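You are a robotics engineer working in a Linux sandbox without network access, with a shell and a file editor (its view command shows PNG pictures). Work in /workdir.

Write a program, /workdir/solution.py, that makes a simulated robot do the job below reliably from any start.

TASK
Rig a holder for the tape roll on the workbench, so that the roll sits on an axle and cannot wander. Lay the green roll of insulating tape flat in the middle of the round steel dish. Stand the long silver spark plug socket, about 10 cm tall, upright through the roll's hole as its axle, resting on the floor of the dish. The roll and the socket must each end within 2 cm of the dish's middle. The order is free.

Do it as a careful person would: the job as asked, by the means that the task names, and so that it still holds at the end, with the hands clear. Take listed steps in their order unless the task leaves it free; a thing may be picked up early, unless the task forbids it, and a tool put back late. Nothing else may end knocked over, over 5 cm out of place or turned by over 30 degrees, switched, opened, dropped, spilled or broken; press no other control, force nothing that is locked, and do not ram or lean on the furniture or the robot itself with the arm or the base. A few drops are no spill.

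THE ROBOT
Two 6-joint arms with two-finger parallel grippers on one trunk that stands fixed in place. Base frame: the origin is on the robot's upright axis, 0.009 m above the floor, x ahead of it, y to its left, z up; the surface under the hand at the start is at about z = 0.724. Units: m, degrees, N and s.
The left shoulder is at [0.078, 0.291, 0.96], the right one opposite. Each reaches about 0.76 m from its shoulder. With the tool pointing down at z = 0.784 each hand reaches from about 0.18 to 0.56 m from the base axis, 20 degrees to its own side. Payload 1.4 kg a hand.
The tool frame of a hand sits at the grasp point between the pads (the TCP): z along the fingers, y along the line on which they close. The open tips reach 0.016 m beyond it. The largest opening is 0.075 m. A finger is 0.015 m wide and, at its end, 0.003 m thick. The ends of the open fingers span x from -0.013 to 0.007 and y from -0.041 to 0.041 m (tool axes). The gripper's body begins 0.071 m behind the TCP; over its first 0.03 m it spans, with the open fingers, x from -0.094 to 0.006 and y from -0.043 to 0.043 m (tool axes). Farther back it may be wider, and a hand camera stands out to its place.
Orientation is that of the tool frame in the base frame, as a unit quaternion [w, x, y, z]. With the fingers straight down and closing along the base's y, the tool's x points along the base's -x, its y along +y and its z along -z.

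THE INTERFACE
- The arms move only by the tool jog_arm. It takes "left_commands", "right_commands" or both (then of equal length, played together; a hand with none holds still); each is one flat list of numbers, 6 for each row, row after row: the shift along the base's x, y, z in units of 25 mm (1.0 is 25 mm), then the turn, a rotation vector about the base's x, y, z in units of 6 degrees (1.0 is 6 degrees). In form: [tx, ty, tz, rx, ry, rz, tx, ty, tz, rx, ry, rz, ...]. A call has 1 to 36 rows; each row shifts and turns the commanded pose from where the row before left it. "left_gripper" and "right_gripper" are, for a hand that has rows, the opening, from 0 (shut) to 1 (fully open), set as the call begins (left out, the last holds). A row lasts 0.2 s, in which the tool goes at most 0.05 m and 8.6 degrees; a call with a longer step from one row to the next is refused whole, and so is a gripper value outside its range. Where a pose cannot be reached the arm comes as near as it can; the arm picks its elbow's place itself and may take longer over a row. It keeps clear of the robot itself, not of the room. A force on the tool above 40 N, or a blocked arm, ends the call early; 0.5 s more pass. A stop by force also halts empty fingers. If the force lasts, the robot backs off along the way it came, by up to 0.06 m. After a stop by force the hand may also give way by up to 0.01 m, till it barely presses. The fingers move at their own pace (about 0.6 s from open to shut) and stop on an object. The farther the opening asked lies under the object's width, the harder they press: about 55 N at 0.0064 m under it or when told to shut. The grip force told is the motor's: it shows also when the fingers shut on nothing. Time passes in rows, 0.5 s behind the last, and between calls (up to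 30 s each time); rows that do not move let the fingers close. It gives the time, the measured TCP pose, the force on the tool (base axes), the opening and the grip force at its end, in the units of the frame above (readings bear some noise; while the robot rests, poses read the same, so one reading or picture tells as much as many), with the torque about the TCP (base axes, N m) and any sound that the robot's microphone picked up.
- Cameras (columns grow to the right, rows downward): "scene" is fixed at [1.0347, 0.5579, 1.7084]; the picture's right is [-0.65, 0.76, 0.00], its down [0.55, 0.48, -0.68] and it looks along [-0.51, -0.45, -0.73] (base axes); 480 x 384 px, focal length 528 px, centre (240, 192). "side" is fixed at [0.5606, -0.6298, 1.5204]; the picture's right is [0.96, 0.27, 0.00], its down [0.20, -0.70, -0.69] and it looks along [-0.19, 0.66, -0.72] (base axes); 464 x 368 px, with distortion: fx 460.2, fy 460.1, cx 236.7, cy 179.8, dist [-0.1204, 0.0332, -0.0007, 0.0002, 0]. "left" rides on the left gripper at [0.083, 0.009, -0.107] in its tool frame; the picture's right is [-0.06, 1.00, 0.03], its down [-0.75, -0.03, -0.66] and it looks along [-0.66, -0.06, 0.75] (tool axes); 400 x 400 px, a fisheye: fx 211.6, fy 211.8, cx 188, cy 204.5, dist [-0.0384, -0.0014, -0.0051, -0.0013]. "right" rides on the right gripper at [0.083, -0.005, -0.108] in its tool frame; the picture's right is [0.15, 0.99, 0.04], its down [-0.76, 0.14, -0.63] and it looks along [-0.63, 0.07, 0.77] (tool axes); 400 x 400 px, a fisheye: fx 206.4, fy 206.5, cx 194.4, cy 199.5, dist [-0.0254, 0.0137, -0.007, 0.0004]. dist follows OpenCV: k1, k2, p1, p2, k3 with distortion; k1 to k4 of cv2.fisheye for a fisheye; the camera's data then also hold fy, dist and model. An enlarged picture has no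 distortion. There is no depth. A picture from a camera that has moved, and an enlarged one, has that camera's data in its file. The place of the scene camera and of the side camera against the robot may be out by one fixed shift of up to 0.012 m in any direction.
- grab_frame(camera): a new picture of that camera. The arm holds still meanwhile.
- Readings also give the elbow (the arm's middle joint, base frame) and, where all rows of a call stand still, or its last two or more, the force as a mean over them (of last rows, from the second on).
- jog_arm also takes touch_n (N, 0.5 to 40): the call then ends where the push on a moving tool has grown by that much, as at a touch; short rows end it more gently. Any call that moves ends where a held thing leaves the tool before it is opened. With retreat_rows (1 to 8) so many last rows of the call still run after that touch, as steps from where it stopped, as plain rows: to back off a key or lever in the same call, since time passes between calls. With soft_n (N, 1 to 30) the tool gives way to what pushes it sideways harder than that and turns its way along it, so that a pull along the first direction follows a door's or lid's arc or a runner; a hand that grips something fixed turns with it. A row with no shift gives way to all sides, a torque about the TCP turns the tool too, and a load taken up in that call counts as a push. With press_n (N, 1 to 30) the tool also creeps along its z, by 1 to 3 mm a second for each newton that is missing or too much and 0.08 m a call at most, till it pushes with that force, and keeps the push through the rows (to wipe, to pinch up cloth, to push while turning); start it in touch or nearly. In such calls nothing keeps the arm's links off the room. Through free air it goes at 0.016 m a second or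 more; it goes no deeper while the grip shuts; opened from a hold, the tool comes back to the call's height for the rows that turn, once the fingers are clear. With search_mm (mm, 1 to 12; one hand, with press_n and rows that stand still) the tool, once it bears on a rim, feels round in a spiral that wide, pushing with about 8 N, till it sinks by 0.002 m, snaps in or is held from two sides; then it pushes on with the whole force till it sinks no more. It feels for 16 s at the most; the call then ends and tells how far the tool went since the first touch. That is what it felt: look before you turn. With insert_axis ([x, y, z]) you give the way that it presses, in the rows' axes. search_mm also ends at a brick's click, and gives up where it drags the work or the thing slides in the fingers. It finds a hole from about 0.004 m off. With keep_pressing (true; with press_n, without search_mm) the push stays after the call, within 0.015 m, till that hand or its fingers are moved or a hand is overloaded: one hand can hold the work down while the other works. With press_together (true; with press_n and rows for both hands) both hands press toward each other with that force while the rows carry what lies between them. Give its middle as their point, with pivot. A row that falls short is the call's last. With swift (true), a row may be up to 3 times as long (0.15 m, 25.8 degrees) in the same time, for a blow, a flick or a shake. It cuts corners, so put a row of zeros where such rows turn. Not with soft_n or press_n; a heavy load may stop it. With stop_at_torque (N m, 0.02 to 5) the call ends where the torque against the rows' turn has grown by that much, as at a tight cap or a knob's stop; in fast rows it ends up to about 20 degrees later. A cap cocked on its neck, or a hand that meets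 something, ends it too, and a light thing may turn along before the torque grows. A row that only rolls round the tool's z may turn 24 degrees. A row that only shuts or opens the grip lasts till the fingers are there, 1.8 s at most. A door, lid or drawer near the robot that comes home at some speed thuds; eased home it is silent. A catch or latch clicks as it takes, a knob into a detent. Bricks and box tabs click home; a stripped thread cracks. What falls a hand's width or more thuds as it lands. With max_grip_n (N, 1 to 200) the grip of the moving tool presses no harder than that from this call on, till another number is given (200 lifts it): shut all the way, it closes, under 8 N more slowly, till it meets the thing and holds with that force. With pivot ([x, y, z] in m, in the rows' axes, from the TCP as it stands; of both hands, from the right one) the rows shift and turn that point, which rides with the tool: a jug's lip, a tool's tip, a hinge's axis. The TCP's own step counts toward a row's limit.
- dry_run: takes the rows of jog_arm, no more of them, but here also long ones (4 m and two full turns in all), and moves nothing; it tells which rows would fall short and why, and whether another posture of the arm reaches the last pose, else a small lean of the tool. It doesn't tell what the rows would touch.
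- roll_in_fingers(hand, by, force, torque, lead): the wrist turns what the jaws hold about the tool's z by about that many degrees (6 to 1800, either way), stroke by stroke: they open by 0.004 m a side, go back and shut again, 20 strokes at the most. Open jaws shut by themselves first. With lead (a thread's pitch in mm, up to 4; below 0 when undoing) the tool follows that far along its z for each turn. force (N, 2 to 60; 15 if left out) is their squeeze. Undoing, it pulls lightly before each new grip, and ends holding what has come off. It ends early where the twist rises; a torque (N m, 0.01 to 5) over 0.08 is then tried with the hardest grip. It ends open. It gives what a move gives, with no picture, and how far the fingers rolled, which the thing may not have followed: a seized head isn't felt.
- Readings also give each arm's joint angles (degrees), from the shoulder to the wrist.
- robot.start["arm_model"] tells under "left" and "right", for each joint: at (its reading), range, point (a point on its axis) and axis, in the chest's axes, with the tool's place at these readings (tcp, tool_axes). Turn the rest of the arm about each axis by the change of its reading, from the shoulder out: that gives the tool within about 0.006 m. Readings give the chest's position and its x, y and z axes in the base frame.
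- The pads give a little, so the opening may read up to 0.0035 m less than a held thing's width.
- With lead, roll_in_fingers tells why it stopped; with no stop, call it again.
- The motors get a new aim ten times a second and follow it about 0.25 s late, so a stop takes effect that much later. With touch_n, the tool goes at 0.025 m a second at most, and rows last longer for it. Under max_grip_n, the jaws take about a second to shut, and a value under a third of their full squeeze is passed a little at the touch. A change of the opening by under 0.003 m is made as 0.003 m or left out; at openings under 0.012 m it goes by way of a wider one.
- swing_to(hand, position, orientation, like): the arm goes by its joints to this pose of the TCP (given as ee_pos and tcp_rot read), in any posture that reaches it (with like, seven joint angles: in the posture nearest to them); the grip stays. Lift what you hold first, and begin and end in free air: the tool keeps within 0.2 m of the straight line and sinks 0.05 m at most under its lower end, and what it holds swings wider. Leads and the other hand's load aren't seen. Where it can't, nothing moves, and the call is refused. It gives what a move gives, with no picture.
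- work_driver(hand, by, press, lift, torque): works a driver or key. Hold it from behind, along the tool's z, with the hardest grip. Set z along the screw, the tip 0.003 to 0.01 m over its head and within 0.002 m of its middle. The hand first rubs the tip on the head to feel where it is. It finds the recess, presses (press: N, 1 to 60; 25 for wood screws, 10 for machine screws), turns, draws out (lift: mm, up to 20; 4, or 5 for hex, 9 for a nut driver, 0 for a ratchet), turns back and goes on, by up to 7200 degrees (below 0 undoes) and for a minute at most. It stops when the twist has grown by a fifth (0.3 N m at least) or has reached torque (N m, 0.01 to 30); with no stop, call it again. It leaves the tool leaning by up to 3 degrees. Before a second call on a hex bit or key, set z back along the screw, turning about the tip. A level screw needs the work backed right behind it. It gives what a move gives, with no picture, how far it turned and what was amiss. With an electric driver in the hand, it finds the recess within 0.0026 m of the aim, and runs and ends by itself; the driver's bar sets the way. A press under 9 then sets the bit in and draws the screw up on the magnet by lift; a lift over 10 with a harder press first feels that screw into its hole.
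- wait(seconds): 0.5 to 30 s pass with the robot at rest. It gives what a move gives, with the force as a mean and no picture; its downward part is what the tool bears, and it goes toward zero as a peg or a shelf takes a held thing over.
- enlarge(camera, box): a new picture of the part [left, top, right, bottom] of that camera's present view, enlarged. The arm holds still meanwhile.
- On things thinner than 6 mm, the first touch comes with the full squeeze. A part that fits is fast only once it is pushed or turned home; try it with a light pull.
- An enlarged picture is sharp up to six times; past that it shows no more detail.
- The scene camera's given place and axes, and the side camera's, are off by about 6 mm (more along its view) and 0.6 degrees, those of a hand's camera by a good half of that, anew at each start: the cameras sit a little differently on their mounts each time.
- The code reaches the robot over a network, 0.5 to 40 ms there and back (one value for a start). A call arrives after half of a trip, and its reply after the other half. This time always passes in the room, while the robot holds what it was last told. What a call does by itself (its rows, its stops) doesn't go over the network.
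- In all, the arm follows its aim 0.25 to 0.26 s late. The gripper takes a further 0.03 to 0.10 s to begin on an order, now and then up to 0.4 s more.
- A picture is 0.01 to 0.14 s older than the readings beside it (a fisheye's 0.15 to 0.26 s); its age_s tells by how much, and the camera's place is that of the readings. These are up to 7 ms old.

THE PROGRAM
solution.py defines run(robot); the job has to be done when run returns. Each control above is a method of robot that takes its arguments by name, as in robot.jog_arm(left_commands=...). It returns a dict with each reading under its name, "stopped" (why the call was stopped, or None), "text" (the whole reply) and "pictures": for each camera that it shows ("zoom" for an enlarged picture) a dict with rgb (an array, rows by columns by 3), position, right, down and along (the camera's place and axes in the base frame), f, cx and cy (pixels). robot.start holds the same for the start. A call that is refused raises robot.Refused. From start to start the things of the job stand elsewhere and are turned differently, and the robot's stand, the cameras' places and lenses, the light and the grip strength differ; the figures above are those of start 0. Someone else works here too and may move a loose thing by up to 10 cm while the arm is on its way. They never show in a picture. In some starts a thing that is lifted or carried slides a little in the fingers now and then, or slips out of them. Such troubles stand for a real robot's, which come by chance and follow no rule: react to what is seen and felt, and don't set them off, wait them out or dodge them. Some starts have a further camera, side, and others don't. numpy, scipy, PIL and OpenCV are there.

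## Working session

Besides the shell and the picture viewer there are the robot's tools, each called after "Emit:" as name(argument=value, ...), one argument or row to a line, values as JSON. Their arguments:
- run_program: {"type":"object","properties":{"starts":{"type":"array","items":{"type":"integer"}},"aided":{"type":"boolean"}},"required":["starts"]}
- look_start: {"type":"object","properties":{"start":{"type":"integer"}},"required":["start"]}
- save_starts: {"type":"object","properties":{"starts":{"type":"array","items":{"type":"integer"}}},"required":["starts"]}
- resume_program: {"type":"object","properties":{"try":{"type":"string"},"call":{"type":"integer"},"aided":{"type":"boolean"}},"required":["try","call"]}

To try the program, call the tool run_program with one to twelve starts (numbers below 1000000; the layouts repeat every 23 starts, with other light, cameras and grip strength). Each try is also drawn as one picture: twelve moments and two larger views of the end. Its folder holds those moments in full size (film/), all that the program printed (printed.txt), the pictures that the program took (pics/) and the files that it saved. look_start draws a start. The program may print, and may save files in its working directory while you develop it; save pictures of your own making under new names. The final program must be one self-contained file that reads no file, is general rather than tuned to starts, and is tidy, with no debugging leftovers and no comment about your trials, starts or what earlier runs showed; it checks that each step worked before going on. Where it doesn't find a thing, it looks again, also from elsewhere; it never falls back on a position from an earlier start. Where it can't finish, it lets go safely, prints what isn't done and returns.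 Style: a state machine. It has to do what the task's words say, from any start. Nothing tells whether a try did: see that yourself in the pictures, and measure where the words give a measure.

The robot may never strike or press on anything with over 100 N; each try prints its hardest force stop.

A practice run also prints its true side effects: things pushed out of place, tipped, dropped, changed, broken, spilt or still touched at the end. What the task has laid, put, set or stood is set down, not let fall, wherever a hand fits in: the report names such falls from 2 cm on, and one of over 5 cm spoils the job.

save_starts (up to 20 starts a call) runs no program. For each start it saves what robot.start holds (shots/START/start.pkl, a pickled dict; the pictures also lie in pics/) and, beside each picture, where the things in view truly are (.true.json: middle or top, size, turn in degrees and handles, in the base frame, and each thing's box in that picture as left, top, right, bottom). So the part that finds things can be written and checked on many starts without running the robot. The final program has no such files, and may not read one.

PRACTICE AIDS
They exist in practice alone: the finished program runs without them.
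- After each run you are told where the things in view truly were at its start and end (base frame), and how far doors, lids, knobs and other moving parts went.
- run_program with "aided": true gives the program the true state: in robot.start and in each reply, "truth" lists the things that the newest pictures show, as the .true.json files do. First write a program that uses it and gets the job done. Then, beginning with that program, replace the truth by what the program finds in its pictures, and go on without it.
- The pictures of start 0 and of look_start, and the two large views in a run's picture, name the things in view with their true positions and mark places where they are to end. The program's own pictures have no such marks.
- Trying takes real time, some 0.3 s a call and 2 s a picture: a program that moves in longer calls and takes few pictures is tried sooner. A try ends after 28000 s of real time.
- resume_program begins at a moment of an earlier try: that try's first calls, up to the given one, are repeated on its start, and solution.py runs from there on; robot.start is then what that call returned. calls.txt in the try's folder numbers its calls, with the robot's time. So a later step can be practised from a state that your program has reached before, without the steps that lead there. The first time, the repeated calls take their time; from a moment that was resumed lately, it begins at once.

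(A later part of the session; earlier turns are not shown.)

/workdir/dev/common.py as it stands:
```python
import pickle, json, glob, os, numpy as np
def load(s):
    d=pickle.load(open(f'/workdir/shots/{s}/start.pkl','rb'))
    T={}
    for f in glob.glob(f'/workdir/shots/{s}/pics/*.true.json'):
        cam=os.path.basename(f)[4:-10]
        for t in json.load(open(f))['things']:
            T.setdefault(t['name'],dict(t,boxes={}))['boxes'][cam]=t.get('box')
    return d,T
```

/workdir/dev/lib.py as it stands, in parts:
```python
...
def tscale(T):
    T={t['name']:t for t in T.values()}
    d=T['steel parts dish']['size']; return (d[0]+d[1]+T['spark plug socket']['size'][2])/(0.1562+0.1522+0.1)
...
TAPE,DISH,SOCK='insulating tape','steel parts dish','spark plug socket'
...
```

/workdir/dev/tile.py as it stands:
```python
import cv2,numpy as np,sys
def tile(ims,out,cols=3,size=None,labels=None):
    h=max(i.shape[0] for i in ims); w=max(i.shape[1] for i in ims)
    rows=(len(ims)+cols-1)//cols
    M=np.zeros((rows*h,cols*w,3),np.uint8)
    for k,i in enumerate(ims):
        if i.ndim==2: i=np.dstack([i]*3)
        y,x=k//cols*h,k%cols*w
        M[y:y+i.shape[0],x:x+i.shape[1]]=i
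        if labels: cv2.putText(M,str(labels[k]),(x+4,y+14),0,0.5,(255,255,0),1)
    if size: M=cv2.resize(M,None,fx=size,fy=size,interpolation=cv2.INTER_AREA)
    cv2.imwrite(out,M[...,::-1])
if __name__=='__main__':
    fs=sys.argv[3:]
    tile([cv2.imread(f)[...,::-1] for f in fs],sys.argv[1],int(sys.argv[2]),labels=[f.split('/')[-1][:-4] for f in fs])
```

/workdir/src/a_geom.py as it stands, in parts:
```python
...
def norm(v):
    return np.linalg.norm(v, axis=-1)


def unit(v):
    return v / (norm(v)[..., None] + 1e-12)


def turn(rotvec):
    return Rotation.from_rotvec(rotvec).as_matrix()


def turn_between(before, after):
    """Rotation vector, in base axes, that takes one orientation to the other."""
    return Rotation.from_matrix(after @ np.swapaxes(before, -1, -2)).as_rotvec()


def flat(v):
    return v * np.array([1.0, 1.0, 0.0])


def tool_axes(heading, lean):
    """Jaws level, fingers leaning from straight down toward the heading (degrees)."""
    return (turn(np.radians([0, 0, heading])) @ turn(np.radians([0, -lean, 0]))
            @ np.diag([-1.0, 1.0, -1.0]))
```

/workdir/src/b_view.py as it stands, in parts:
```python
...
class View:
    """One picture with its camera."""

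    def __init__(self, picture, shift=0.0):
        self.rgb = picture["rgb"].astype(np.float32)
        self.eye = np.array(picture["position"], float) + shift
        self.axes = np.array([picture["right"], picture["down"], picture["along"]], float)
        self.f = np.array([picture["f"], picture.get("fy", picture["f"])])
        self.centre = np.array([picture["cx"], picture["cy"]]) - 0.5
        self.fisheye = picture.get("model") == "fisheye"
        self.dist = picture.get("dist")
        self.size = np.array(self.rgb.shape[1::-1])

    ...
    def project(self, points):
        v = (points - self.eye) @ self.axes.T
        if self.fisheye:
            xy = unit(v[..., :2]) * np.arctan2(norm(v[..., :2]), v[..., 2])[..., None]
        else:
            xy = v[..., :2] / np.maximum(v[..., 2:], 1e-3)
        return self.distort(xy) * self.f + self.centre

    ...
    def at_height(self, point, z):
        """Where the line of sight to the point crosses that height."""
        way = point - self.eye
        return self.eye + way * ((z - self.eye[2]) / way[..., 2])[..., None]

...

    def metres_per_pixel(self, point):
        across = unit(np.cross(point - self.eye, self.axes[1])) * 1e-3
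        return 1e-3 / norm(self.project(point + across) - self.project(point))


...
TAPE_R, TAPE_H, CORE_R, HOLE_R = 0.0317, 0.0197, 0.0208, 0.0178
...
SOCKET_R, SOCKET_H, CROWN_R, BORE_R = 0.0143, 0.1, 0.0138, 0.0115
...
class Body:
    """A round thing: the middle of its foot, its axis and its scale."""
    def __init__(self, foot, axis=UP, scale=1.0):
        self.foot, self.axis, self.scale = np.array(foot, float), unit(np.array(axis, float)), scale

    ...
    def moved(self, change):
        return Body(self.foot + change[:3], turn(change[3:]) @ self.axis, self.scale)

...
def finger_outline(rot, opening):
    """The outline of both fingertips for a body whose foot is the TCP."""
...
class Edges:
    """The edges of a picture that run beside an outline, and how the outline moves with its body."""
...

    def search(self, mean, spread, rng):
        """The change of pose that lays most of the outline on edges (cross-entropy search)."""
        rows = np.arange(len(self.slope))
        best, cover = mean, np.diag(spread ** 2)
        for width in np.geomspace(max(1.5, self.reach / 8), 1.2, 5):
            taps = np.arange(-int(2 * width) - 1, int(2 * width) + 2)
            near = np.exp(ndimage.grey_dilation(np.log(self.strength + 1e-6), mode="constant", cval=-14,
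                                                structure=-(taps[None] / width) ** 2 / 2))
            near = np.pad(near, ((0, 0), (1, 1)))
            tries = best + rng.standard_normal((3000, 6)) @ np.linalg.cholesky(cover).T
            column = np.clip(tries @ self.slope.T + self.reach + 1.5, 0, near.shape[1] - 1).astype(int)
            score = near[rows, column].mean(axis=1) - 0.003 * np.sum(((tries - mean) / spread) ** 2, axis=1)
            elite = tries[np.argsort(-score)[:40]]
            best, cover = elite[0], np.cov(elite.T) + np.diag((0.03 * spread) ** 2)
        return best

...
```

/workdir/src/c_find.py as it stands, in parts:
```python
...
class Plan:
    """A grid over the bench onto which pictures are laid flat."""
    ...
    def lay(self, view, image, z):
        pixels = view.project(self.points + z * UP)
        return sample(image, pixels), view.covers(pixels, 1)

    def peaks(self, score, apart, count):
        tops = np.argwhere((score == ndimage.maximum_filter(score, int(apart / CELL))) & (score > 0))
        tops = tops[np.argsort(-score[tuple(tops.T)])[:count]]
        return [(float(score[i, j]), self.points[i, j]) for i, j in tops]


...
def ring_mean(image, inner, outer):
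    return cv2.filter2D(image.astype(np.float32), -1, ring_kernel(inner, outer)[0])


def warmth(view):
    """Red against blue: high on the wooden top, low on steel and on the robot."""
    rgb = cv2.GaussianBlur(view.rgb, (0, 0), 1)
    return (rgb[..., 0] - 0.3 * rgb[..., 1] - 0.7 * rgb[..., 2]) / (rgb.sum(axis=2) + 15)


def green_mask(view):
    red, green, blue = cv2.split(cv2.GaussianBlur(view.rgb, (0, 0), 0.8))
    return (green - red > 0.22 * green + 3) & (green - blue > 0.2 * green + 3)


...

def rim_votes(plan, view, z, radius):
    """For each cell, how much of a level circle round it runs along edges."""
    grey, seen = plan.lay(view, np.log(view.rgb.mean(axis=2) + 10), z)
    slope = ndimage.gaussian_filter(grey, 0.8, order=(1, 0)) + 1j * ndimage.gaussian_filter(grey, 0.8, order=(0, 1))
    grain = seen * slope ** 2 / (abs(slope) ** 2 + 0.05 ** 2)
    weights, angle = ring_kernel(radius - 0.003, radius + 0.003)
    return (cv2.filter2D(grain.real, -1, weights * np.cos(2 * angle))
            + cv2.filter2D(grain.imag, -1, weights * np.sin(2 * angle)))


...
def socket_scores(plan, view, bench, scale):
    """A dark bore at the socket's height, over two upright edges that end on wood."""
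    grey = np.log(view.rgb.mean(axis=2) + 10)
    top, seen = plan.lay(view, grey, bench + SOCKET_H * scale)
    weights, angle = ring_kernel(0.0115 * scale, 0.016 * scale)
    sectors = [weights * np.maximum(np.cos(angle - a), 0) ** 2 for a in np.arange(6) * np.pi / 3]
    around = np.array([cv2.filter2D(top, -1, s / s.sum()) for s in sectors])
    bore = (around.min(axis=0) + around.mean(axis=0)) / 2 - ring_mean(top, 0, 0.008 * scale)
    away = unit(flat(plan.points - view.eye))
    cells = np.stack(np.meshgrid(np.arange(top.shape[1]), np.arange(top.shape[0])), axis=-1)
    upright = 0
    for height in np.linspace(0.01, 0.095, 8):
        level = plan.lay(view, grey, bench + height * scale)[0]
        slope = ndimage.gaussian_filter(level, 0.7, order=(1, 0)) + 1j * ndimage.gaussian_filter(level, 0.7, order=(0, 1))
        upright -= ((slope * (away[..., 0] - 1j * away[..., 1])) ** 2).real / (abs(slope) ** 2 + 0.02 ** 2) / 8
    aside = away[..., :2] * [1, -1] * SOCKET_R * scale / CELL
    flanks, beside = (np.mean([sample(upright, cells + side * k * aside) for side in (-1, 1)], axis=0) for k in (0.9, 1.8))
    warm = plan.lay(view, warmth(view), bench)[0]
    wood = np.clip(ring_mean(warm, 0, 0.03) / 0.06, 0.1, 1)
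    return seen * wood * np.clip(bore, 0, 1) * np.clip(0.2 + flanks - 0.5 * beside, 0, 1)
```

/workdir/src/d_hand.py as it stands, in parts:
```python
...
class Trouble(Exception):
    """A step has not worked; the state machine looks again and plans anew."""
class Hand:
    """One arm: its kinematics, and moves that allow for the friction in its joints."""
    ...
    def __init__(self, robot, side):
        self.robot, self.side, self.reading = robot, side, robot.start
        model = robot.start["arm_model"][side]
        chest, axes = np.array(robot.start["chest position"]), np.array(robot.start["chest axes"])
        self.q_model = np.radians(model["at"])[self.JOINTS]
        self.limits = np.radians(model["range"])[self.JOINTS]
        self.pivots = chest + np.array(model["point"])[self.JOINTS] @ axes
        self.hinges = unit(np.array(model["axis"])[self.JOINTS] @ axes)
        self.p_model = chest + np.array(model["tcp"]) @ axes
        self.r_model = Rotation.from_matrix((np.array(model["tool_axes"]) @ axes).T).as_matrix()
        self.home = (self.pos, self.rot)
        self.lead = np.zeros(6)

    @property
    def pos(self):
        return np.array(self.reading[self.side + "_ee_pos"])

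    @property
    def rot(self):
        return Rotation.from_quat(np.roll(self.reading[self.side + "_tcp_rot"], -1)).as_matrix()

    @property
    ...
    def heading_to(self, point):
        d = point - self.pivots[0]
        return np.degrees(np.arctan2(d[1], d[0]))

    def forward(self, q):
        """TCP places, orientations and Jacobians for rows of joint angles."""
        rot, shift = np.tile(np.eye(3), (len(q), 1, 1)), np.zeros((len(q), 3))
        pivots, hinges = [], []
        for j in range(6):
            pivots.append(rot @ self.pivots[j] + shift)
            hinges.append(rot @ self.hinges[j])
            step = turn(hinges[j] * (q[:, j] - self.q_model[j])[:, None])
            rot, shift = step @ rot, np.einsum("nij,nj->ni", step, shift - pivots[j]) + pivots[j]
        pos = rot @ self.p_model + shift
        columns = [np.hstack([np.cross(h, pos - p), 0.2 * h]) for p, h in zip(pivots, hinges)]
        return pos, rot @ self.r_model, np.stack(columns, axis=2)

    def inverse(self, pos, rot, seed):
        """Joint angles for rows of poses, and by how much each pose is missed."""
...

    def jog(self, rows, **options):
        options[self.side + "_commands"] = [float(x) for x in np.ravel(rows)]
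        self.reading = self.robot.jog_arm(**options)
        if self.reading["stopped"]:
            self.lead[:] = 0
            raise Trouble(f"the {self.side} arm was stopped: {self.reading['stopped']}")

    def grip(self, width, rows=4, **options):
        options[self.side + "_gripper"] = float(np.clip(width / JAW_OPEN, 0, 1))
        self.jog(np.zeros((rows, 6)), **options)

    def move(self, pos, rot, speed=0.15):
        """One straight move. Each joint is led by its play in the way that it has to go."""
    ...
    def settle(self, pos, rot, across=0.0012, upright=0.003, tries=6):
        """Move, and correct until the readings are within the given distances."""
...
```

```bash
cd /workdir/src; python3 - <<'E'
s=open('b_view.py').read()
a=s.index('    def search(self'); 
s=s[:a]+'''    def search(self, start, cover, mean, stiffness, rng):
        """The change of pose that lays most of the outline on edges (cross-entropy search)."""
        rows, best = np.arange(len(self.slope)), start
        least = 0.001 * cover
        for width in np.geomspace(max(1.5, self.reach / 8), 1.2, 5):
            taps = np.arange(-int(2 * width) - 1, int(2 * width) + 2)
            near = np.exp(ndimage.grey_dilation(np.log(self.strength + 1e-6), mode="constant", cval=-14,
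                                                structure=-(taps[None] / width) ** 2 / 2))
            near = np.pad(near, ((0, 0), (1, 1)))
            tries = best + rng.standard_normal((3000, 6)) @ np.linalg.cholesky(cover).T
            tries[0] = best
            column = np.clip(tries @ self.slope.T + self.reach + 1.5, 0, near.shape[1] - 1).astype(int)
            score = near[rows, column].mean(axis=1) - 0.003 * np.sum((tries - mean) @ stiffness * (tries - mean), axis=1)
            elite = tries[np.argsort(-score)[:40]]
            best, cover = elite[0], np.cov(elite.T) + least
        return best

    def refine(self, change, mean, stiffness):
        """Least squares on the nearest edges: the change, its covariance and each point's support."""
        rows = np.arange(len(self.slope))
        for width in (2.0, 1.5, 1.2, 1.0, 1.0):
            weights = self.strength * np.exp(-(self.place - (self.slope @ change)[:, None]) ** 2 / (2 * width ** 2))
            pick = weights.argmax(axis=1)
            support = weights[rows, pick]
            weighted = self.slope.T * support
            cover = np.linalg.inv(weighted @ self.slope + stiffness)
            change = cover @ (weighted @ np.where(support > 0, self.place[rows, pick], 0) + stiffness @ mean)
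        return change, cover, support


def fit(view, outline, guess, shift, tilt, depth=None, starts=2):
    """Fit a body to a picture. The guess may be off by shift (m), by depth along the view and by tilt (degrees)."""
    sight = unit(guess.foot - view.eye)
    prior = np.diag(np.repeat([shift, np.radians(tilt)], 3) ** 2)
    prior[:3, :3] += ((depth or shift) ** 2 - shift ** 2) * np.outer(sight, sight)
    stiffness = np.linalg.inv(prior)
    swing = shift + 0.001 * tilt + 0.04 * (depth or 0) / norm(guess.foot - view.eye)
    reach = int(np.clip(2.5 * swing / view.metres_per_pixel(guess.foot), 8, 70))
    rng, bodies = np.random.default_rng(0), []
    for _ in range(starts):
        total = np.zeros(6)
        for span in (reach, max(6, reach // 3)):
            edges = Edges(view, outline, guess.moved(total), span)
            change = edges.search(np.zeros(6), prior * (span / reach) ** 2, -total, stiffness, rng)
            total += edges.refine(change, -total, stiffness)[0]
        edges = Edges(view, outline, guess.moved(total), 8)
        change, cover, support = edges.refine(np.zeros(6), -total, stiffness)
        body = guess.moved(total + change)
        body.eye, body.cover, body.match = view.eye, cover, support.mean()
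        body.matches = np.bincount(edges.curve, support) / np.bincount(edges.curve)
        bodies.append(body)
    return max(bodies, key=lambda body: body.match)


'''
s=s.replace("def __init__(self, picture, shift=0.0):","def __init__(self, picture):").replace(", float) + shift",", float)")
s=s.replace('''    def metres_per_pixel(self''','''    def box_round(self, point, radius):
        """The box of pixels that holds a ball; not so small that enlarging it shows nothing more."""
        half = np.clip(radius / self.metres_per_pixel(point), self.size.min() / 12, self.size.min() / 3)
        middle = np.clip(self.project(point), half, self.size - half)
        return [int(v) for v in np.r_[middle - half, middle + half]]

    def metres_per_pixel(self''')
open('b_view.py','w').write(s)

s=open('c_find.py').read()
a=s.index('def green_mask'); b=s.index('def rim_votes')
s=s[:a]+'''def greenness(view):
    red, green, blue = cv2.split(np.log(cv2.GaussianBlur(view.rgb, (0, 0), 0.8) + 12))
    return np.minimum(green - red, green - blue)


def tape_scores(plan, view, bench, scale):
    """A green ring of the roll's size, with less green all round it."""
    green, seen = plan.lay(view, greenness(view), bench + 0.7 * TAPE_H * scale)
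    ring = ring_mean(green, CORE_R * scale, TAPE_R * scale)
    return seen * (ring - ring_mean(green, 1.3 * TAPE_R * scale, 1.7 * TAPE_R * scale)) * np.clip(0.4 + ring / 0.2, 0, 1)


'''+s[b:]
s=s.replace('''    top, seen = plan.lay(view, grey, bench + SOCKET_H * scale)''','''    top, seen = plan.lay(view, grey + 3 * warmth(view), bench + SOCKET_H * scale)''').replace("np.clip(bore, 0, 1)","np.clip(bore, 0, 1.2)").replace("0.5 * beside, 0, 1)","0.5 * beside, 0, 1.2)")
open('c_find.py','w').write(s)

s=open('d_hand.py').read()
s=s.replace('''        self.home = (self.pos, self.rot)
        self.lead = np.zeros(6)
''','''        self.lead = np.zeros(6)
        self.skew = np.eye(3)  # the true hand against its reading, in tool axes
        self.home = (self.pos, self.rot)
        self.first_picture = robot.start["pictures"][side]
        first = View(self.first_picture)
        fingers = fit(first, finger_outline(self.rot, self.opening), Body(self.pos), 0.003, 0.01)
        self.lens = (first.eye - (fingers.foot if fingers.match > 0.45 else self.pos)) @ self.rot
        self.lens_axes = first.axes @ self.rot
''')
s=s.replace('''-1)).as_matrix()
''','''-1)).as_matrix() @ self.skew
''')
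s=s.replace("return pos, rot @ self.r_model,","return pos, rot @ self.r_model @ self.skew,")
s=s.replace('''    def jog(self''','''    def placed(self, picture):
        """A picture of this hand's camera, with the camera where the fingers show it to be."""
        view = View(picture)
        view.eye, view.axes = self.pos + self.rot @ self.lens, self.lens_axes @ self.rot.T
        return view

    def frame(self):
        self.reading = self.robot.wait(seconds=0.5)
        return self.placed(self.robot.grab_frame(camera=self.side)["pictures"][self.side])

    def zoom(self, point, radius):
        self.reading = self.robot.wait(seconds=0.5)
        box = self.placed(self.first_picture).box_round(point, radius)
        return self.placed(self.robot.enlarge(camera=self.side, box=box)["pictures"]["zoom"])

    def level(self, seen_up):
        """Correct the hand's orientation by the axis of a thing that truly stands upright."""
        self.skew = self.skew @ turn(np.cross(seen_up, UP) @ self.rot)

    def jog(self''')
s=s.replace('''        if self.reading["stopped"]:
''','''        if any("out of reach" in key for key in self.reading):
            self.lead[:] = 0
            raise Trouble(f"the {self.side} arm fell short")
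        if self.reading["stopped"]:
''')
open('d_hand.py','w').write(s)
E
cd ../dev; cat > t4.py <<'E'
from lib import *; import time,sys
from multiprocessing import Pool
P=Plan()
def one(s):
    out=[]
    d,T=load(s); sc=tscale(T); z=T[TAPE]['foot_top_z'][0]
    for cam in('scene','side'):
        v=View(d['pictures'][cam])
        for k,n,f,ap in(('tape',TAPE,tape_scores,.06),('dish',DISH,dish_scores,.1),('sock',SOCK,socket_scores,.04)):
            c=flat(np.array(T[n]['centre']))
            if k=='tape': pk=P.peaks(f(P,v,.76,.96),ap,12); c=flat(v.at_height(np.array(T[n]['centre']),.77))
            else: pk=P.peaks(f(P,v,z,sc),ap,12)
            good=[i for i,(a,p) in enumerate(pk) if norm(p-c)<.045]; r=good[0] if good else 99
            other=([(a,p) for i,(a,p) in enumerate(pk) if i!=r]+[(0,c)])[0]
            out.append((k,s,cam,r,pk[r][0] if good else 0,other[0],norm(pk[r][1]-c) if good else 0))
    return out
R=sum(Pool(2).map(one,sorted(int(x) for x in os.listdir('../shots'))),[])
for k in('tape','dish','sock'):
    print([(x[1],x[2],x[3],round(x[4],2),round(x[5],2)) for x in R if x[0]==k and x[3]>(k=='dish')])
    print(k,np.percentile([x[3:] for x in R if x[0]==k],[0,5,25,50,75,95,100],axis=0).T)
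E
OMP_NUM_THREADS=1 python3 t4.py
```

```text
[]
tape [[0.     0.     0.     0.     0.     0.     0.    ]
 [0.0487 0.2025 0.36   0.4588 0.5412 0.6377 0.7239]
 [0.     0.0025 0.0142 0.0255 0.0363 0.0644 0.1462]
 [0.0009 0.0045 0.0084 0.0113 0.0163 0.0271 0.0396]]
[]
dish [[0.     0.     0.     0.     0.     1.     1.    ]
 [0.1577 0.3755 0.515  0.5824 0.6339 0.7217 0.7616]
 [0.1179 0.1435 0.1991 0.2569 0.3976 0.6103 0.7513]
 [0.0007 0.0016 0.0066 0.011  0.0142 0.0203 0.0287]]
[(11, 'side', 4, 0.25, 0.38), (24, 'side', 1, 0.35, 0.36), (27, 'side', 4, 0.13, 0.15), (100010, 'scene', 99, 0, 0.41)]
sock [[ 0.      0.      0.      0.      0.      0.     99.    ]
 [ 0.      0.4483  0.835   1.1111  1.277   1.4305  1.44  ]
 [ 0.1534  0.1939  0.2597  0.3335  0.4082  0.555   1.44  ]
 [ 0.      0.0025  0.0068  0.0105  0.0147  0.0206  0.0296]]
```

```bash
cd /workdir; cat > dev/aided2.py <<'E'
import pickle
N=dict(tape='insulating tape',dish='steel parts dish',sock='spark plug socket')
def run(robot):
    T={}; log=[]; F=open('log.txt','w')
    np.set_printoptions(precision=4,suppress=True)
    def pr(*a): print(*a,file=F); F.flush()
    def upd(r):
        for t in r.get('truth',[]): T[t['name']]=t
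    upd(robot.start); state=dict(tag='survey',h=None)
    class Spy:
        start=robot.start
        def __getattr__(s,n):
            f=getattr(robot,n)
            def g(**k):
                r=f(**k); upd(r); h=state['h']
                if n in('grab_frame','enlarge'):
                    log.append(dict(tag=state['tag'],cam=k['camera'],zoom=n=='enlarge',pic=list(r['pictures'].values())[0],T={k:dict(v) for k,v in T.items()},guess=state.get('guess'),
                      **(dict(side=h.side,pos=h.pos,rot=h.rot,opening=h.opening,lens=h.lens,lens_axes=h.lens_axes,skew=h.skew) if h else {})))
                return r
            return g
    rb=Spy()
    H={s:Hand(rb,s) for s in('left','right')}
    om=Hand.move
    def mv(s,p,R,**k):
        om(s,p,R,**k); pr('   mv',p.round(3),((s.pos-p)*1000).round(1),np.degrees(turn_between(R,s.rot)).round(1),s.reading[s.side+'_contact_force'],s.opening)
    Hand.move=mv
    C=lambda n:np.array(T[N[n]]['centre'])
    z0=T[N['dish']]['foot_top_z'][0]; L=T[N['sock']]['size'][2]; d=T[N['dish']]['size']; sc=(d[0]+d[1]+L)/.4084
    FX={c:View(robot.start['pictures'][c]) for c in('scene','side')}
    P=Plan()
    for c,v in FX.items():
        for k,f,ap,n,hh,rad in(('tape',tape_scores,.06,1,.01,.06),('dish',dish_scores,.1,2,.03,.11),('sock',socket_scores,.04,3,.05,.07)):
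            for a,p in P.peaks(f(P,v,z0,sc),ap,n):
                state.update(tag='survey_'+k,guess=(a,p+z0*UP)); rb.enlarge(camera=c,box=v.box_round(p+(z0+hh)*UP,rad))
    def look(tag,h,c,half,fixed=0):
        state.update(tag=tag,h=h)
        v=h.frame()
        if half: v=h.zoom(c,half)
        if fixed:
            for cam in FX: rb.enlarge(camera=cam,box=FX[cam].box_round(c,fixed))
        pr(tag,h.pos,h.opening,{k:(T[n]['centre'],T[n]['tilt']) for k,n in N.items()}); return v
    def choose(a,b,z,leans):
        for lean in leans:
            for h in H.values():
                P=np.array([[a[0],a[1],z],[b[0],b[1],z]]); R=np.array([tool_axes(h.heading_to(p),lean) for p in P])
                q,m=h.inverse(P,R,h.joints)
                if m.max()<1e-3 and q[:,2].min()>np.radians(45):
                    o=H['left' if h.side=='right' else 'right']; sg=1 if o.side=='left' else -1
                    o.move(np.r_[o.pos[:2],max(o.pos[2],z0+.18)],o.rot); o.move(np.array([.27,sg*.47,z0+.26]),tool_axes(sg*20,20))
                    return h,lean
        raise Trouble('no plan')
    def lower(h,p,R):
        for k in range(25):
            z=h.pos[2]
            if z<p[2]+0.001: break
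            h.move(np.r_[p[:2],max(p[2],z-0.008)],R)
            stall=stall+1 if k and z-h.pos[2]<0.001 else 0
            if stall>=2: break
    def see_tape(tag,h,half):
        v=look(tag,h,C('tape'),half); Q=Plan(C('tape')[:2],(.12,.12))
        a,p=Q.peaks(tape_scores(Q,v,z0,sc),.06,1)[0]
        b=fit(v,tape_outline,Body(p+z0*UP,UP,sc),.005,4,.015)
        foot=(b.foot-h.pos)@h.rot
        if b.match>.6: h.level(b.axis)
        foot=h.pos+h.rot@foot
        pr('   tape fit',b.match,np.degrees(b.axis[:2]),(foot-C('tape')+[0,0,.01*sc])*1000); return foot
    try:
        h,lean=choose(C('tape'),C('dish'),z0+.02,range(30,52,3)); pr(h.side,lean)
        R=tool_axes(h.heading_to(C('tape')),lean)
        h.move(np.r_[h.pos[:2],max(h.pos[2],z0+.18)],h.rot)
        for k in range(2):
            h.move(np.r_[C('tape')[:2],z0+.16],R); t=see_tape('tape_high',h,0)
            h.move(t+.06*UP,R); t1=see_tape('tape_low',h,0.07)
            if norm(t1-t)<.02: break
            h.move(t+.16*UP,R)
        t=t1; h.settle(t+.045*UP,R)
        lower(h,t+.008*UP,R); look('tape_down',h,C('tape'),0); pr('   height',h.pos-t)
        h.move(h.pos+[0,0,.002],R)
        h.grip(0,rows=7,max_grip_n=30); see_tape('tape_grip',h,0)
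        h.move(np.r_[h.pos[:2],z0+.15],R)
        R=tool_axes(h.heading_to(C('dish')),lean)
        h.move(np.r_[C('dish')[:2],z0+.15],R); look('dish_high',h,C('dish'),0)
        off=flat(h.pos-C('tape'))
        h.settle(np.r_[C('dish')[:2],z0+.10]+off,R); look('dish_low',h,C('dish'),0,.1)
        lower(h,np.r_[C('dish')[:2],z0]+off,R); look('dish_down',h,C('dish'),0)
        h.grip(h.opening+.012); h.move(np.r_[h.pos[:2],z0+.15],R); see_tape('placed',h,0.09)
        h,lean=choose(C('sock'),C('dish'),z0+L-.02,range(35,62,3)); pr(h.side,lean)
        h.grip(1)
        R=tool_axes(h.heading_to(C('sock')),lean)
        h.move(np.r_[h.pos[:2],max(h.pos[2],z0+.18)],h.rot)
        for k in range(2):
            c=C('sock')
            h.move(np.r_[c[:2],z0+L+.09],R); look('sock_high',h,C('sock'),0.08)
            h.move(np.r_[c[:2],z0+L+.05],R); look('sock_low',h,C('sock'),0.07)
            if norm(c-C('sock'))<.01: break
        lower(h,np.r_[C('sock')[:2],z0+L-.02]+off,R); look('sock_down',h,C('sock'),0)
        h.grip(0,rows=7,max_grip_n=200); look('sock_grip',h,C('sock'),0.065)
        h.move(np.r_[h.pos[:2],z0+L+.06],R)
        R=tool_axes(h.heading_to(C('dish')),lean)
        h.move(np.r_[C('tape')[:2],z0+L+.06],R); look('ins_high',h,h.pos-[0,0,.065],0.1,.1)
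        for hh in(.03,.012):
            p=h.pos+np.r_[(C('tape')-C('sock'))[:2],T[N['tape']]['foot_top_z'][1]+hh-T[N['sock']]['foot_top_z'][0]]
            h.settle(p,R); look('ins_low',h,h.pos-[0,0,.045],0.08,0.08)
        p=h.pos+flat(C('tape')-C('sock')); h.settle(p,R)
        lower(h,p-[0,0,.045],R); look('ins_down',h,C('sock'),0)
        h.grip(.05); h.move(np.r_[h.pos[:2],z0+.2],R); look('end',h,C('sock'),0.09,0.1)
    except Trouble as e: pr(e); print(e)
    pickle.dump((robot.start,log),open('log.pkl','wb'))
E
cat src/[a-d]_*.py dev/aided2.py > solution.py
```

```text
(no output)
```

Emit:
run_program(
  starts=[0,2,9,12],
  aided=true,
)

```text
start 0: the program ran to its end; ended at 41 s after 61 calls; force stops 0; side effects: the hand isn't clear of insulating tape; picture: runs/009_start0/film.png
truly, at the start (base frame, m): insulating tape middle [0.474, -0.107, 0.733], turned 21.0 degrees; steel parts dish middle [0.619, 0.069, 0.744], turned 29.0 degrees; spark plug socket middle [0.344, -0.024, 0.77], turned -142.0 degrees; ratchet middle [0.262, -0.4, 0.739], turned -139.0 degrees; extension bar middle [0.317, -0.494, 0.733], turned -170.0 degrees; socket middle [0.399, -0.437, 0.737], turned -102.0 degrees; new spark plug middle [0.185, -0.639, 0.735], turned -33.0 degrees; spark plug carton middle [0.19, -0.633, 0.732], turned -123.0 degrees; funnel middle [0.308, -0.717, 0.786], turned -117.0 degrees; lid middle [0.403, -0.803, 0.931], turned -139.0 degrees; wire brush middle [0.081, -0.614, 0.742], turned -135.0 degrees; spare jack stand release lever middle [0.218, -0.823, 0.892], turned to -0.0 degrees (shut 0.0, open 48.0); spare jack stand post middle [0.232, -0.86, 0.918], slid to -0.0 (shut 0.0, open 0.127); new air filter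 middle [0.145, -0.744, 0.733], turned -106.0 degrees; motor oil bottle middle [0.403, -0.803, 0.831], turned -139.0 degrees; spare jack stand middle [0.233, -0.861, 0.842], turned -126.0 degrees
truly, at the end (base frame, m): insulating tape middle [0.63, 0.069, 0.746], turned 44.0 degrees; steel parts dish middle [0.619, 0.069, 0.744], turned 29.0 degrees; spark plug socket middle [0.344, -0.024, 0.77], turned -142.0 degrees; plastic tub middle [0.721, -0.174, 0.769], turned -112.0 degrees; ratchet middle [0.262, -0.4, 0.739], turned -139.0 degrees; extension bar middle [0.317, -0.494, 0.733], turned -170.0 degrees; socket middle [0.399, -0.437, 0.737], turned -102.0 degrees; new spark plug middle [0.185, -0.639, 0.735], turned -33.0 degrees; spark plug carton middle [0.19, -0.633, 0.732], turned -123.0 degrees; funnel middle [0.308, -0.717, 0.786], turned -117.0 degrees; wire brush middle [0.081, -0.614, 0.742], turned -135.0 degrees; lid middle [0.403, -0.803, 0.931], turned -139.0 degrees; spare jack stand release lever middle [0.218, -0.823, 0.892], turned to -0.0 degrees (shut 0.0, open 48.0); new air filter middle [0.145, -0.744, 0.733], turned -106.0 degrees; spare jack stand post middle [0.232, -0.86, 0.918], slid to -0.0 (shut 0.0, open 0.127); motor oil bottle middle [0.403, -0.803, 0.831], turned -139.0 degrees
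truly, parts that move: spare jack stand release lever turns from 0 (shut) to 48 (open) degrees: -0 at the start, -0 to -0 on the way, -0 at the end; spare jack stand post slides from 0 (shut) to 127 (open) mm: -0 at the start, -0 to -0 on the way, -0 at the end
the left arm fell short

start 2: the program ran to its end; ended at 95 s after 138 calls; force stops 0; side effects: insulating tape was dropped, not set down; insulating tape was let fall 5 cm into its place; picture: runs/009_start2/film.png
truly, at the start (base frame, m): insulating tape middle [0.378, -0.043, 0.743], turned 126.0 degrees; steel parts dish middle [0.665, 0.316, 0.754], turned 61.0 degrees; spark plug socket middle [0.475, 0.215, 0.78], turned -84.0 degrees; ratchet middle [0.306, -0.31, 0.75], turned -97.0 degrees; extension bar middle [0.392, -0.378, 0.743], turned -117.0 degrees; new spark plug middle [0.28, -0.544, 0.746], turned 10.0 degrees; funnel middle [0.434, -0.526, 0.796], turned -95.0 degrees; spark plug carton middle [0.278, -0.536, 0.743], turned -80.0 degrees; socket middle [0.459, -0.28, 0.747], turned -123.0 degrees; wire brush middle [0.172, -0.539, 0.753], turned -124.0 degrees; new air filter middle [0.228, -0.608, 0.743], turned -134.0 degrees; spare jack stand release lever middle [0.318, -0.701, 0.904], turned to -0.0 degrees (shut 0.0, open 48.0); lid middle [0.502, -0.638, 0.943], turned -136.0 degrees; motor oil bottle middle [0.502, -0.638, 0.842], turned -136.0 degrees; spare jack stand post middle [0.336, -0.736, 0.929], slid to -0.0 (shut 0.0, open 0.128); spare jack stand middle [0.337, -0.737, 0.853], turned -120.0 degrees
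truly, at the end (base frame, m): insulating tape middle [0.669, 0.317, 0.757], turned 175.0 degrees; steel parts dish middle [0.666, 0.316, 0.754], turned 61.0 degrees; spark plug socket middle [0.673, 0.317, 0.794], turned -59.0 degrees; spare jack stand release lever middle [0.318, -0.701, 0.904], turned to -0.0 degrees (shut 0.0, open 48.0); new spark plug middle [0.28, -0.544, 0.746], turned 10.0 degrees; spark plug carton middle [0.278, -0.536, 0.743], turned -80.0 degrees; wire brush middle [0.172, -0.539, 0.753], turned -124.0 degrees; ratchet middle [0.306, -0.31, 0.75], turned -97.0 degrees; spare jack stand post middle [0.336, -0.736, 0.929], slid to -0.0 (shut 0.0, open 0.128); funnel middle [0.434, -0.526, 0.796], turned -95.0 degrees; new air filter middle [0.228, -0.608, 0.743], turned -134.0 degrees; lid middle [0.502, -0.638, 0.943], turned -136.0 degrees; extension bar middle [0.392, -0.378, 0.743], turned -117.0 degrees; spare jack stand middle [0.337, -0.737, 0.853], turned -120.0 degrees; motor oil bottle middle [0.502, -0.638, 0.842], turned -136.0 degrees; socket middle [0.459, -0.28, 0.747], turned -123.0 degrees
truly, parts that move: spare jack stand release lever turns from 0 (shut) to 48 (open) degrees: -0 at the start, -0 to -0 on the way, -0 at the end; spare jack stand post slides from 0 (shut) to 128 (open) mm: -0 at the start, -0 to -0 on the way, -0 at the end

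start 9: the program ran to its end; ended at 47 s after 63 calls; force stops 0; side effects: the hand isn't clear of insulating tape; picture: runs/009_start9/film.png
truly, at the start (base frame, m): insulating tape middle [0.391, -0.116, 0.788], turned 135.0 degrees; steel parts dish middle [0.686, 0.07, 0.8], turned 177.0 degrees; spark plug socket middle [0.475, 0.048, 0.828], turned -102.0 degrees; socket middle [0.397, -0.469, 0.793], turned -176.0 degrees; ratchet middle [0.314, -0.452, 0.794], turned -92.0 degrees
truly, at the end (base frame, m): insulating tape middle [0.691, 0.07, 0.802], turned 171.0 degrees; steel parts dish middle [0.686, 0.07, 0.8], turned 177.0 degrees; spark plug socket middle [0.475, 0.048, 0.828], turned -102.0 degrees; ratchet middle [0.314, -0.452, 0.794], turned -92.0 degrees; socket middle [0.397, -0.469, 0.793], turned -176.0 degrees; extension bar middle [0.222, -0.599, 0.788], turned 176.0 degrees; new spark plug middle [0.151, -0.677, 0.791], turned -84.0 degrees; spark plug carton middle [0.159, -0.676, 0.787], turned -174.0 degrees; funnel middle [0.253, -0.784, 0.84], turned -97.0 degrees; lid middle [0.372, -0.857, 1.0], turned -147.0 degrees; plastic tub middle [0.766, -0.334, 0.824], turned -126.0 degrees; wire brush middle [0.048, -0.69, 0.798], turned -135.0 degrees; new air filter middle [0.093, -0.773, 0.788], turned -145.0 degrees; motor oil bottle middle [0.372, -0.857, 0.893], turned -147.0 degrees; spare jack stand release lever middle [0.168, -0.887, 0.958], turned to -0.0 degrees (shut 0.0, open 48.0)
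truly, parts that move: spare jack stand release lever turns from 0 (shut) to 48 (open) degrees: -0 at the start, -0 to -0 on the way, -0 at the end
the left arm fell short

start 12: the program ran to its end; ended at 109 s after 155 calls; force stops 0; side effects: none; picture: runs/009_start12/film.png
truly, at the start (base frame, m): insulating tape middle [0.544, 0.054, 0.828], turned 16.0 degrees; steel parts dish middle [0.485, 0.489, 0.841], turned -85.0 degrees; spark plug socket middle [0.536, 0.271, 0.87], turned 122.0 degrees; ratchet middle [0.592, -0.172, 0.836], turned -132.0 degrees; new spark plug middle [0.689, -0.423, 0.831], turned -1.0 degrees; spark plug carton middle [0.689, -0.414, 0.828], turned -91.0 degrees; wire brush middle [0.604, -0.52, 0.838], turned -91.0 degrees; extension bar middle [0.754, -0.242, 0.828], turned -77.0 degrees; socket middle [0.716, -0.12, 0.833], turned -50.0 degrees; new air filter middle [0.699, -0.549, 0.846], turned -101.0 degrees; plastic tub middle [0.802, 0.276, 0.864], turned -131.0 degrees; funnel middle [0.808, -0.425, 0.888], turned -136.0 degrees
truly, at the end (base frame, m): insulating tape middle [0.493, 0.494, 0.843], turned 71.0 degrees; steel parts dish middle [0.485, 0.489, 0.841], turned -85.0 degrees; spark plug socket middle [0.497, 0.495, 0.885], turned 146.0 degrees; plastic tub middle [0.802, 0.276, 0.864], turned -131.0 degrees; wire brush middle [0.604, -0.52, 0.838], turned -91.0 degrees
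```

```bash
cd /workdir; for s in 0 9; do grep -v mv runs/009_start$s/log.txt | cut -c1-100; tail -3 runs/009_start$s/log.txt | cut -c1-100; done; echo; sed -n '/tape_down/,/placed/p' runs/009_start2/log.txt | cut -c1-100; grep -v mv runs/009_start12/log.txt | sed "s/'dish'.*'sock'//" | cut -c1-130
```

```text
left 33
tape_high [ 0.4758 -0.1078  0.8858] 0.0751 {'tape': ([0.474, -0.107, 0.733], 0), 'dish': ([0.619, 0.
   tape fit 0.7500738155671014 [-3.8575  4.0092] [ -8.8112 -13.9933  16.0069]
tape_low [ 0.4633 -0.1197  0.7943] 0.0751 {'tape': ([0.474, -0.107, 0.733], 0), 'dish': ([0.619, 0.0
   tape fit 0.8663697716591393 [ 0.2658 -0.5524] [ -9.3803 -16.8406  16.3766]
tape_down [ 0.4663 -0.1268  0.7531] 0.0749 {'tape': ([0.474, -0.107, 0.733], 0), 'dish': ([0.619, 0.
   height [ 0.0017 -0.003   0.013 ]
tape_grip [ 0.4665 -0.1273  0.7533] 0.0583 {'tape': ([0.474, -0.107, 0.733], 0), 'dish': ([0.619, 0.
   tape fit 0.7707117254305158 [0.0412 0.1709] [ -9.7722 -18.0064  13.5403]
dish_high [0.6181 0.0699 0.8763] 0.0583 {'tape': ([0.614, 0.079, 0.855], 0), 'dish': ([0.619, 0.069,
dish_low [0.6227 0.0604 0.8222] 0.0583 {'tape': ([0.621, 0.074, 0.801], 0), 'dish': ([0.619, 0.069, 
dish_down [0.6306 0.0571 0.7645] 0.0581 {'tape': ([0.629, 0.069, 0.746], 0), 'dish': ([0.619, 0.069,
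the left arm fell short
   mv [0.623 0.06  0.757] [ 7.4 -2.1  7.4] [-0.7 -1.7  0.1] [-10.9, 4.2, 8.2] 0.0581
dish_down [0.6306 0.0571 0.7645] 0.0581 {'tape': ([0.629, 0.069, 0.746], 0), 'dish': ([0.619, 0.069,
the left arm fell short
left 51
tape_high [ 0.389  -0.1132  0.9348] 0.0751 {'tape': ([0.391, -0.116, 0.788], 0), 'dish': ([0.686, 0.
   tape fit 0.8791713794271953 [-0.3831  5.401 ] [-9.6029 -7.5205 18.6922]
tape_low [ 0.3816 -0.1247  0.8587] 0.0751 {'tape': ([0.391, -0.116, 0.788], 0), 'dish': ([0.686, 0.0
   tape fit 0.8385065272087673 [0.1295 0.269 ] [-10.3646  -7.4412  18.2883]
tape_down [ 0.3817 -0.1242  0.8093] 0.0748 {'tape': ([0.391, -0.116, 0.788], 0), 'dish': ([0.686, 0.
   height [ 0.0011 -0.0008  0.0129]
tape_grip [ 0.3817 -0.1248  0.8106] 0.0623 {'tape': ([0.39, -0.117, 0.788], 0), 'dish': ([0.686, 0.0
   tape fit 0.6173236351135956 [ 0.2249 -0.7386] [-8.2063 -7.684  17.6538]
dish_high [0.6863 0.0669 0.9337] 0.0623 {'tape': ([0.686, 0.066, 0.911], 0), 'dish': ([0.686, 0.07, 
dish_low [0.687  0.0707 0.8805] 0.0615 {'tape': ([0.687, 0.072, 0.858], 1), 'dish': ([0.686, 0.07, 0
dish_down [0.6903 0.0683 0.8234] 0.0615 {'tape': ([0.691, 0.07, 0.803], 1), 'dish': ([0.686, 0.07, 0
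the left arm fell short
   mv [0.686 0.071 0.816] [ 4.  -2.6  7.2] [-0.6 -1.6  0. ] [3.4, -1.2, 4.3] 0.0615
dish_down [0.6903 0.0683 0.8234] 0.0615 {'tape': ([0.691, 0.07, 0.803], 1), 'dish': ([0.686, 0.07, 0
the left arm fell short

tape_down [ 0.3822 -0.0304  0.7419] 0.0749 {'tape': ([0.378, -0.043, 0.743], 0), 'dish': ([0.665, 0.
   height [-0.0005 -0.0003  0.0144]
   mv [ 0.382 -0.03   0.744] [ 0.6  0.4 -1.6] [-0.2 -0.2  0.1] [-2.0, 2.0, 5.7] 0.0749
tape_grip [ 0.3874 -0.035   0.7418] 0.0589 {'tape': ([0.38, -0.043, 0.743], 0), 'dish': ([0.665, 0.3
   tape fit 0.8009511456800305 [-0.0897  0.1182] [ 4.4887 11.2404 -7.776 ]
   mv [ 0.387 -0.035  0.884] [ -5.3   6.1 -16.9] [1.5 1.3 0.1] [-0.1, 1.0, -3.1] 0.0589
   mv [0.665 0.316 0.884] [-81.6  -4.7 -81.9] [-1.  18.3 -0.2] [-15.2, -1.5, -0.8] 0.0589
dish_high [0.5837 0.3111 0.8025] 0.0589 {'tape': ([0.587, 0.313, 0.795], 21), 'dish': ([0.665, 0.316
   mv [0.662 0.314 0.834] [ -9.7   0.  -18.6] [0.  2.9 0.2] [8.8, 0.9, -1.2] 0.0589
   mv [0.662 0.314 0.834] [-2.1  0.7 -2.4] [-0.   0.2  0.1] [2.4, 0.0, -1.4] 0.0589
   mv [0.662 0.314 0.834] [ -8.7  -0.4 -11.5] [0.1 2.3 0.1] [7.6, 0.6, 0.6] 0.0589
   mv [0.662 0.314 0.834] [-5.5 -0.6 -6.9] [-0.1  1.4 -0.1] [-7.4, -0.6, -0.6] 0.0589
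   mv [0.662 0.314 0.834] [-2.7 -0.5 -0.9] [ 0.   0.7 -0. ] [-2.8, -0.2, -0.7] 0.0589
   mv [0.662 0.314 0.834] [ 1.4 -0.4  0.6] [-0.2 -0.4 -0.1] [-6.1, -0.9, -1.4] 0.0589
dish_low [0.6632 0.3138 0.8348] 0.0589 {'tape': ([0.669, 0.317, 0.829], 2), 'dish': ([0.665, 0.316, 
   mv [0.662 0.314 0.827] [6.3 0.8 7.6] [ 0.2 -1.6  0.2] [2.0, -0.4, -0.3] 0.0589
   mv [0.662 0.314 0.826] [2.4 0.7 3.3] [ 0.1 -0.6  0.1] [-12.0, -1.9, -1.1] 0.0589
   mv [0.662 0.314 0.822] [10.4  0.6 12.4] [ 0.1 -2.5 -0. ] [8.3, 0.5, -0.8] 0.0589
   mv [0.662 0.314 0.826] [ 1.6 -0.4  7.7] [-0.1 -0.5 -0.1] [9.1, -0.3, -1.8] 0.0589
dish_down [0.6629 0.3139 0.8326] 0.0589 {'tape': ([0.668, 0.317, 0.826], 2), 'dish': ([0.665, 0.316,
   mv [0.665 0.313 0.884] [-67.3  -1.7 -70.4] [-0.6 15.6 -0.1] [6.8, 0.3, -0.9] 0.0709
placed [0.5973 0.3116 0.8132] 0.0709 {'tape': ([0.669, 0.317, 0.757], 0), 'dish': ([0.665, 0.316, 0.
left 30
tape_high [0.543  0.0524 0.9783] 0.075 {'tape': ([0.544, 0.054, 0.828], 0), : ([0.536, 0.271, 0.87], 0)}
   tape fit 0.8709010527309191 [ 1.1228 -2.3233] [-0.3317  7.1762  0.7768]
tape_low [0.5428 0.0615 0.8835] 0.075 {'tape': ([0.544, 0.117, 0.828], 0), : ([0.536, 0.271, 0.87], 0)}
   tape fit 0.9322141451483238 [ 0.3426 -0.6263] [ 5.7856  5.2864 -2.8253]
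tape_high [0.5454 0.1178 0.9782] 0.075 {'tape': ([0.544, 0.117, 0.828], 0), : ([0.536, 0.271, 0.87], 0)}
   tape fit 0.8706803251063356 [0.0906 0.5109] [ 2.6741  6.0332 -1.4471]
tape_low [0.5469 0.1193 0.8886] 0.075 {'tape': ([0.544, 0.117, 0.828], 0), : ([0.536, 0.271, 0.87], 0)}
   tape fit 0.9543415526715383 [ 0.2271 -0.1769] [ 3.2402  6.1046 -3.2235]
tape_down [0.5487 0.1223 0.8286] 0.075 {'tape': ([0.544, 0.117, 0.828], 0), : ([0.536, 0.271, 0.87], 0)}
   height [ 0.0015 -0.0008  0.0142]
tape_grip [0.5492 0.1221 0.8289] 0.0641 {'tape': ([0.545, 0.118, 0.828], 0), : ([0.536, 0.271, 0.87], 0)}
   tape fit 0.7971818057916527 [-0.0459 -0.104 ] [ 2.9969  4.7984 -4.7759]
dish_high [0.4868 0.4885 0.9795] 0.0641 {'tape': ([0.486, 0.491, 0.978], 1), : ([0.536, 0.271, 0.87], 0)}
dish_low [0.4865 0.4861 0.9198] 0.0641 {'tape': ([0.485, 0.491, 0.918], 1), : ([0.536, 0.271, 0.87], 0)}
dish_down [0.4906 0.4901 0.845 ] 0.0641 {'tape': ([0.49, 0.494, 0.843], 0), : ([0.536, 0.271, 0.87], 0)}
placed [0.4743 0.4773 0.9353] 0.075 {'tape': ([0.49, 0.493, 0.843], 0), : ([0.536, 0.271, 0.87], 0)}
   tape fit 0.10628523162389586 [-0.4368 -1.4464] [28.689  47.1273 -4.8964]
left 35
sock_high [0.533  0.2735 1.0127] 0.075 {'tape': ([0.49, 0.493, 0.843], 0), : ([0.536, 0.271, 0.87], 0)}
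sock_low [0.5387 0.2693 0.9762] 0.075 {'tape': ([0.49, 0.493, 0.843], 0), : ([0.536, 0.271, 0.87], 0)}
sock_down [0.5363 0.2685 0.9002] 0.075 {'tape': ([0.49, 0.493, 0.843], 0), : ([0.536, 0.271, 0.87], 0)}
sock_grip [0.5368 0.27   0.9   ] 0.0265 {'tape': ([0.49, 0.493, 0.843], 0), : ([0.536, 0.268, 0.87], 0)}
ins_high [0.4879 0.4891 0.9904] 0.0265 {'tape': ([0.49, 0.493, 0.843], 0), : ([0.489, 0.492, 0.959], 1)}
ins_low [0.4899 0.491  0.9691] 0.0265 {'tape': ([0.49, 0.493, 0.843], 0), : ([0.491, 0.494, 0.938], 1)}
ins_low [0.4887 0.4891 0.9495] 0.0265 {'tape': ([0.49, 0.493, 0.843], 0), : ([0.488, 0.494, 0.916], 1)}
ins_down [0.4948 0.4896 0.9173] 0.0265 {'tape': ([0.492, 0.494, 0.843], 0), : ([0.496, 0.495, 0.885], 2)}
end [0.4913 0.4875 1.0142] 0.0496 {'tape': ([0.493, 0.494, 0.843], 0), : ([0.497, 0.495, 0.885], 0)}
```

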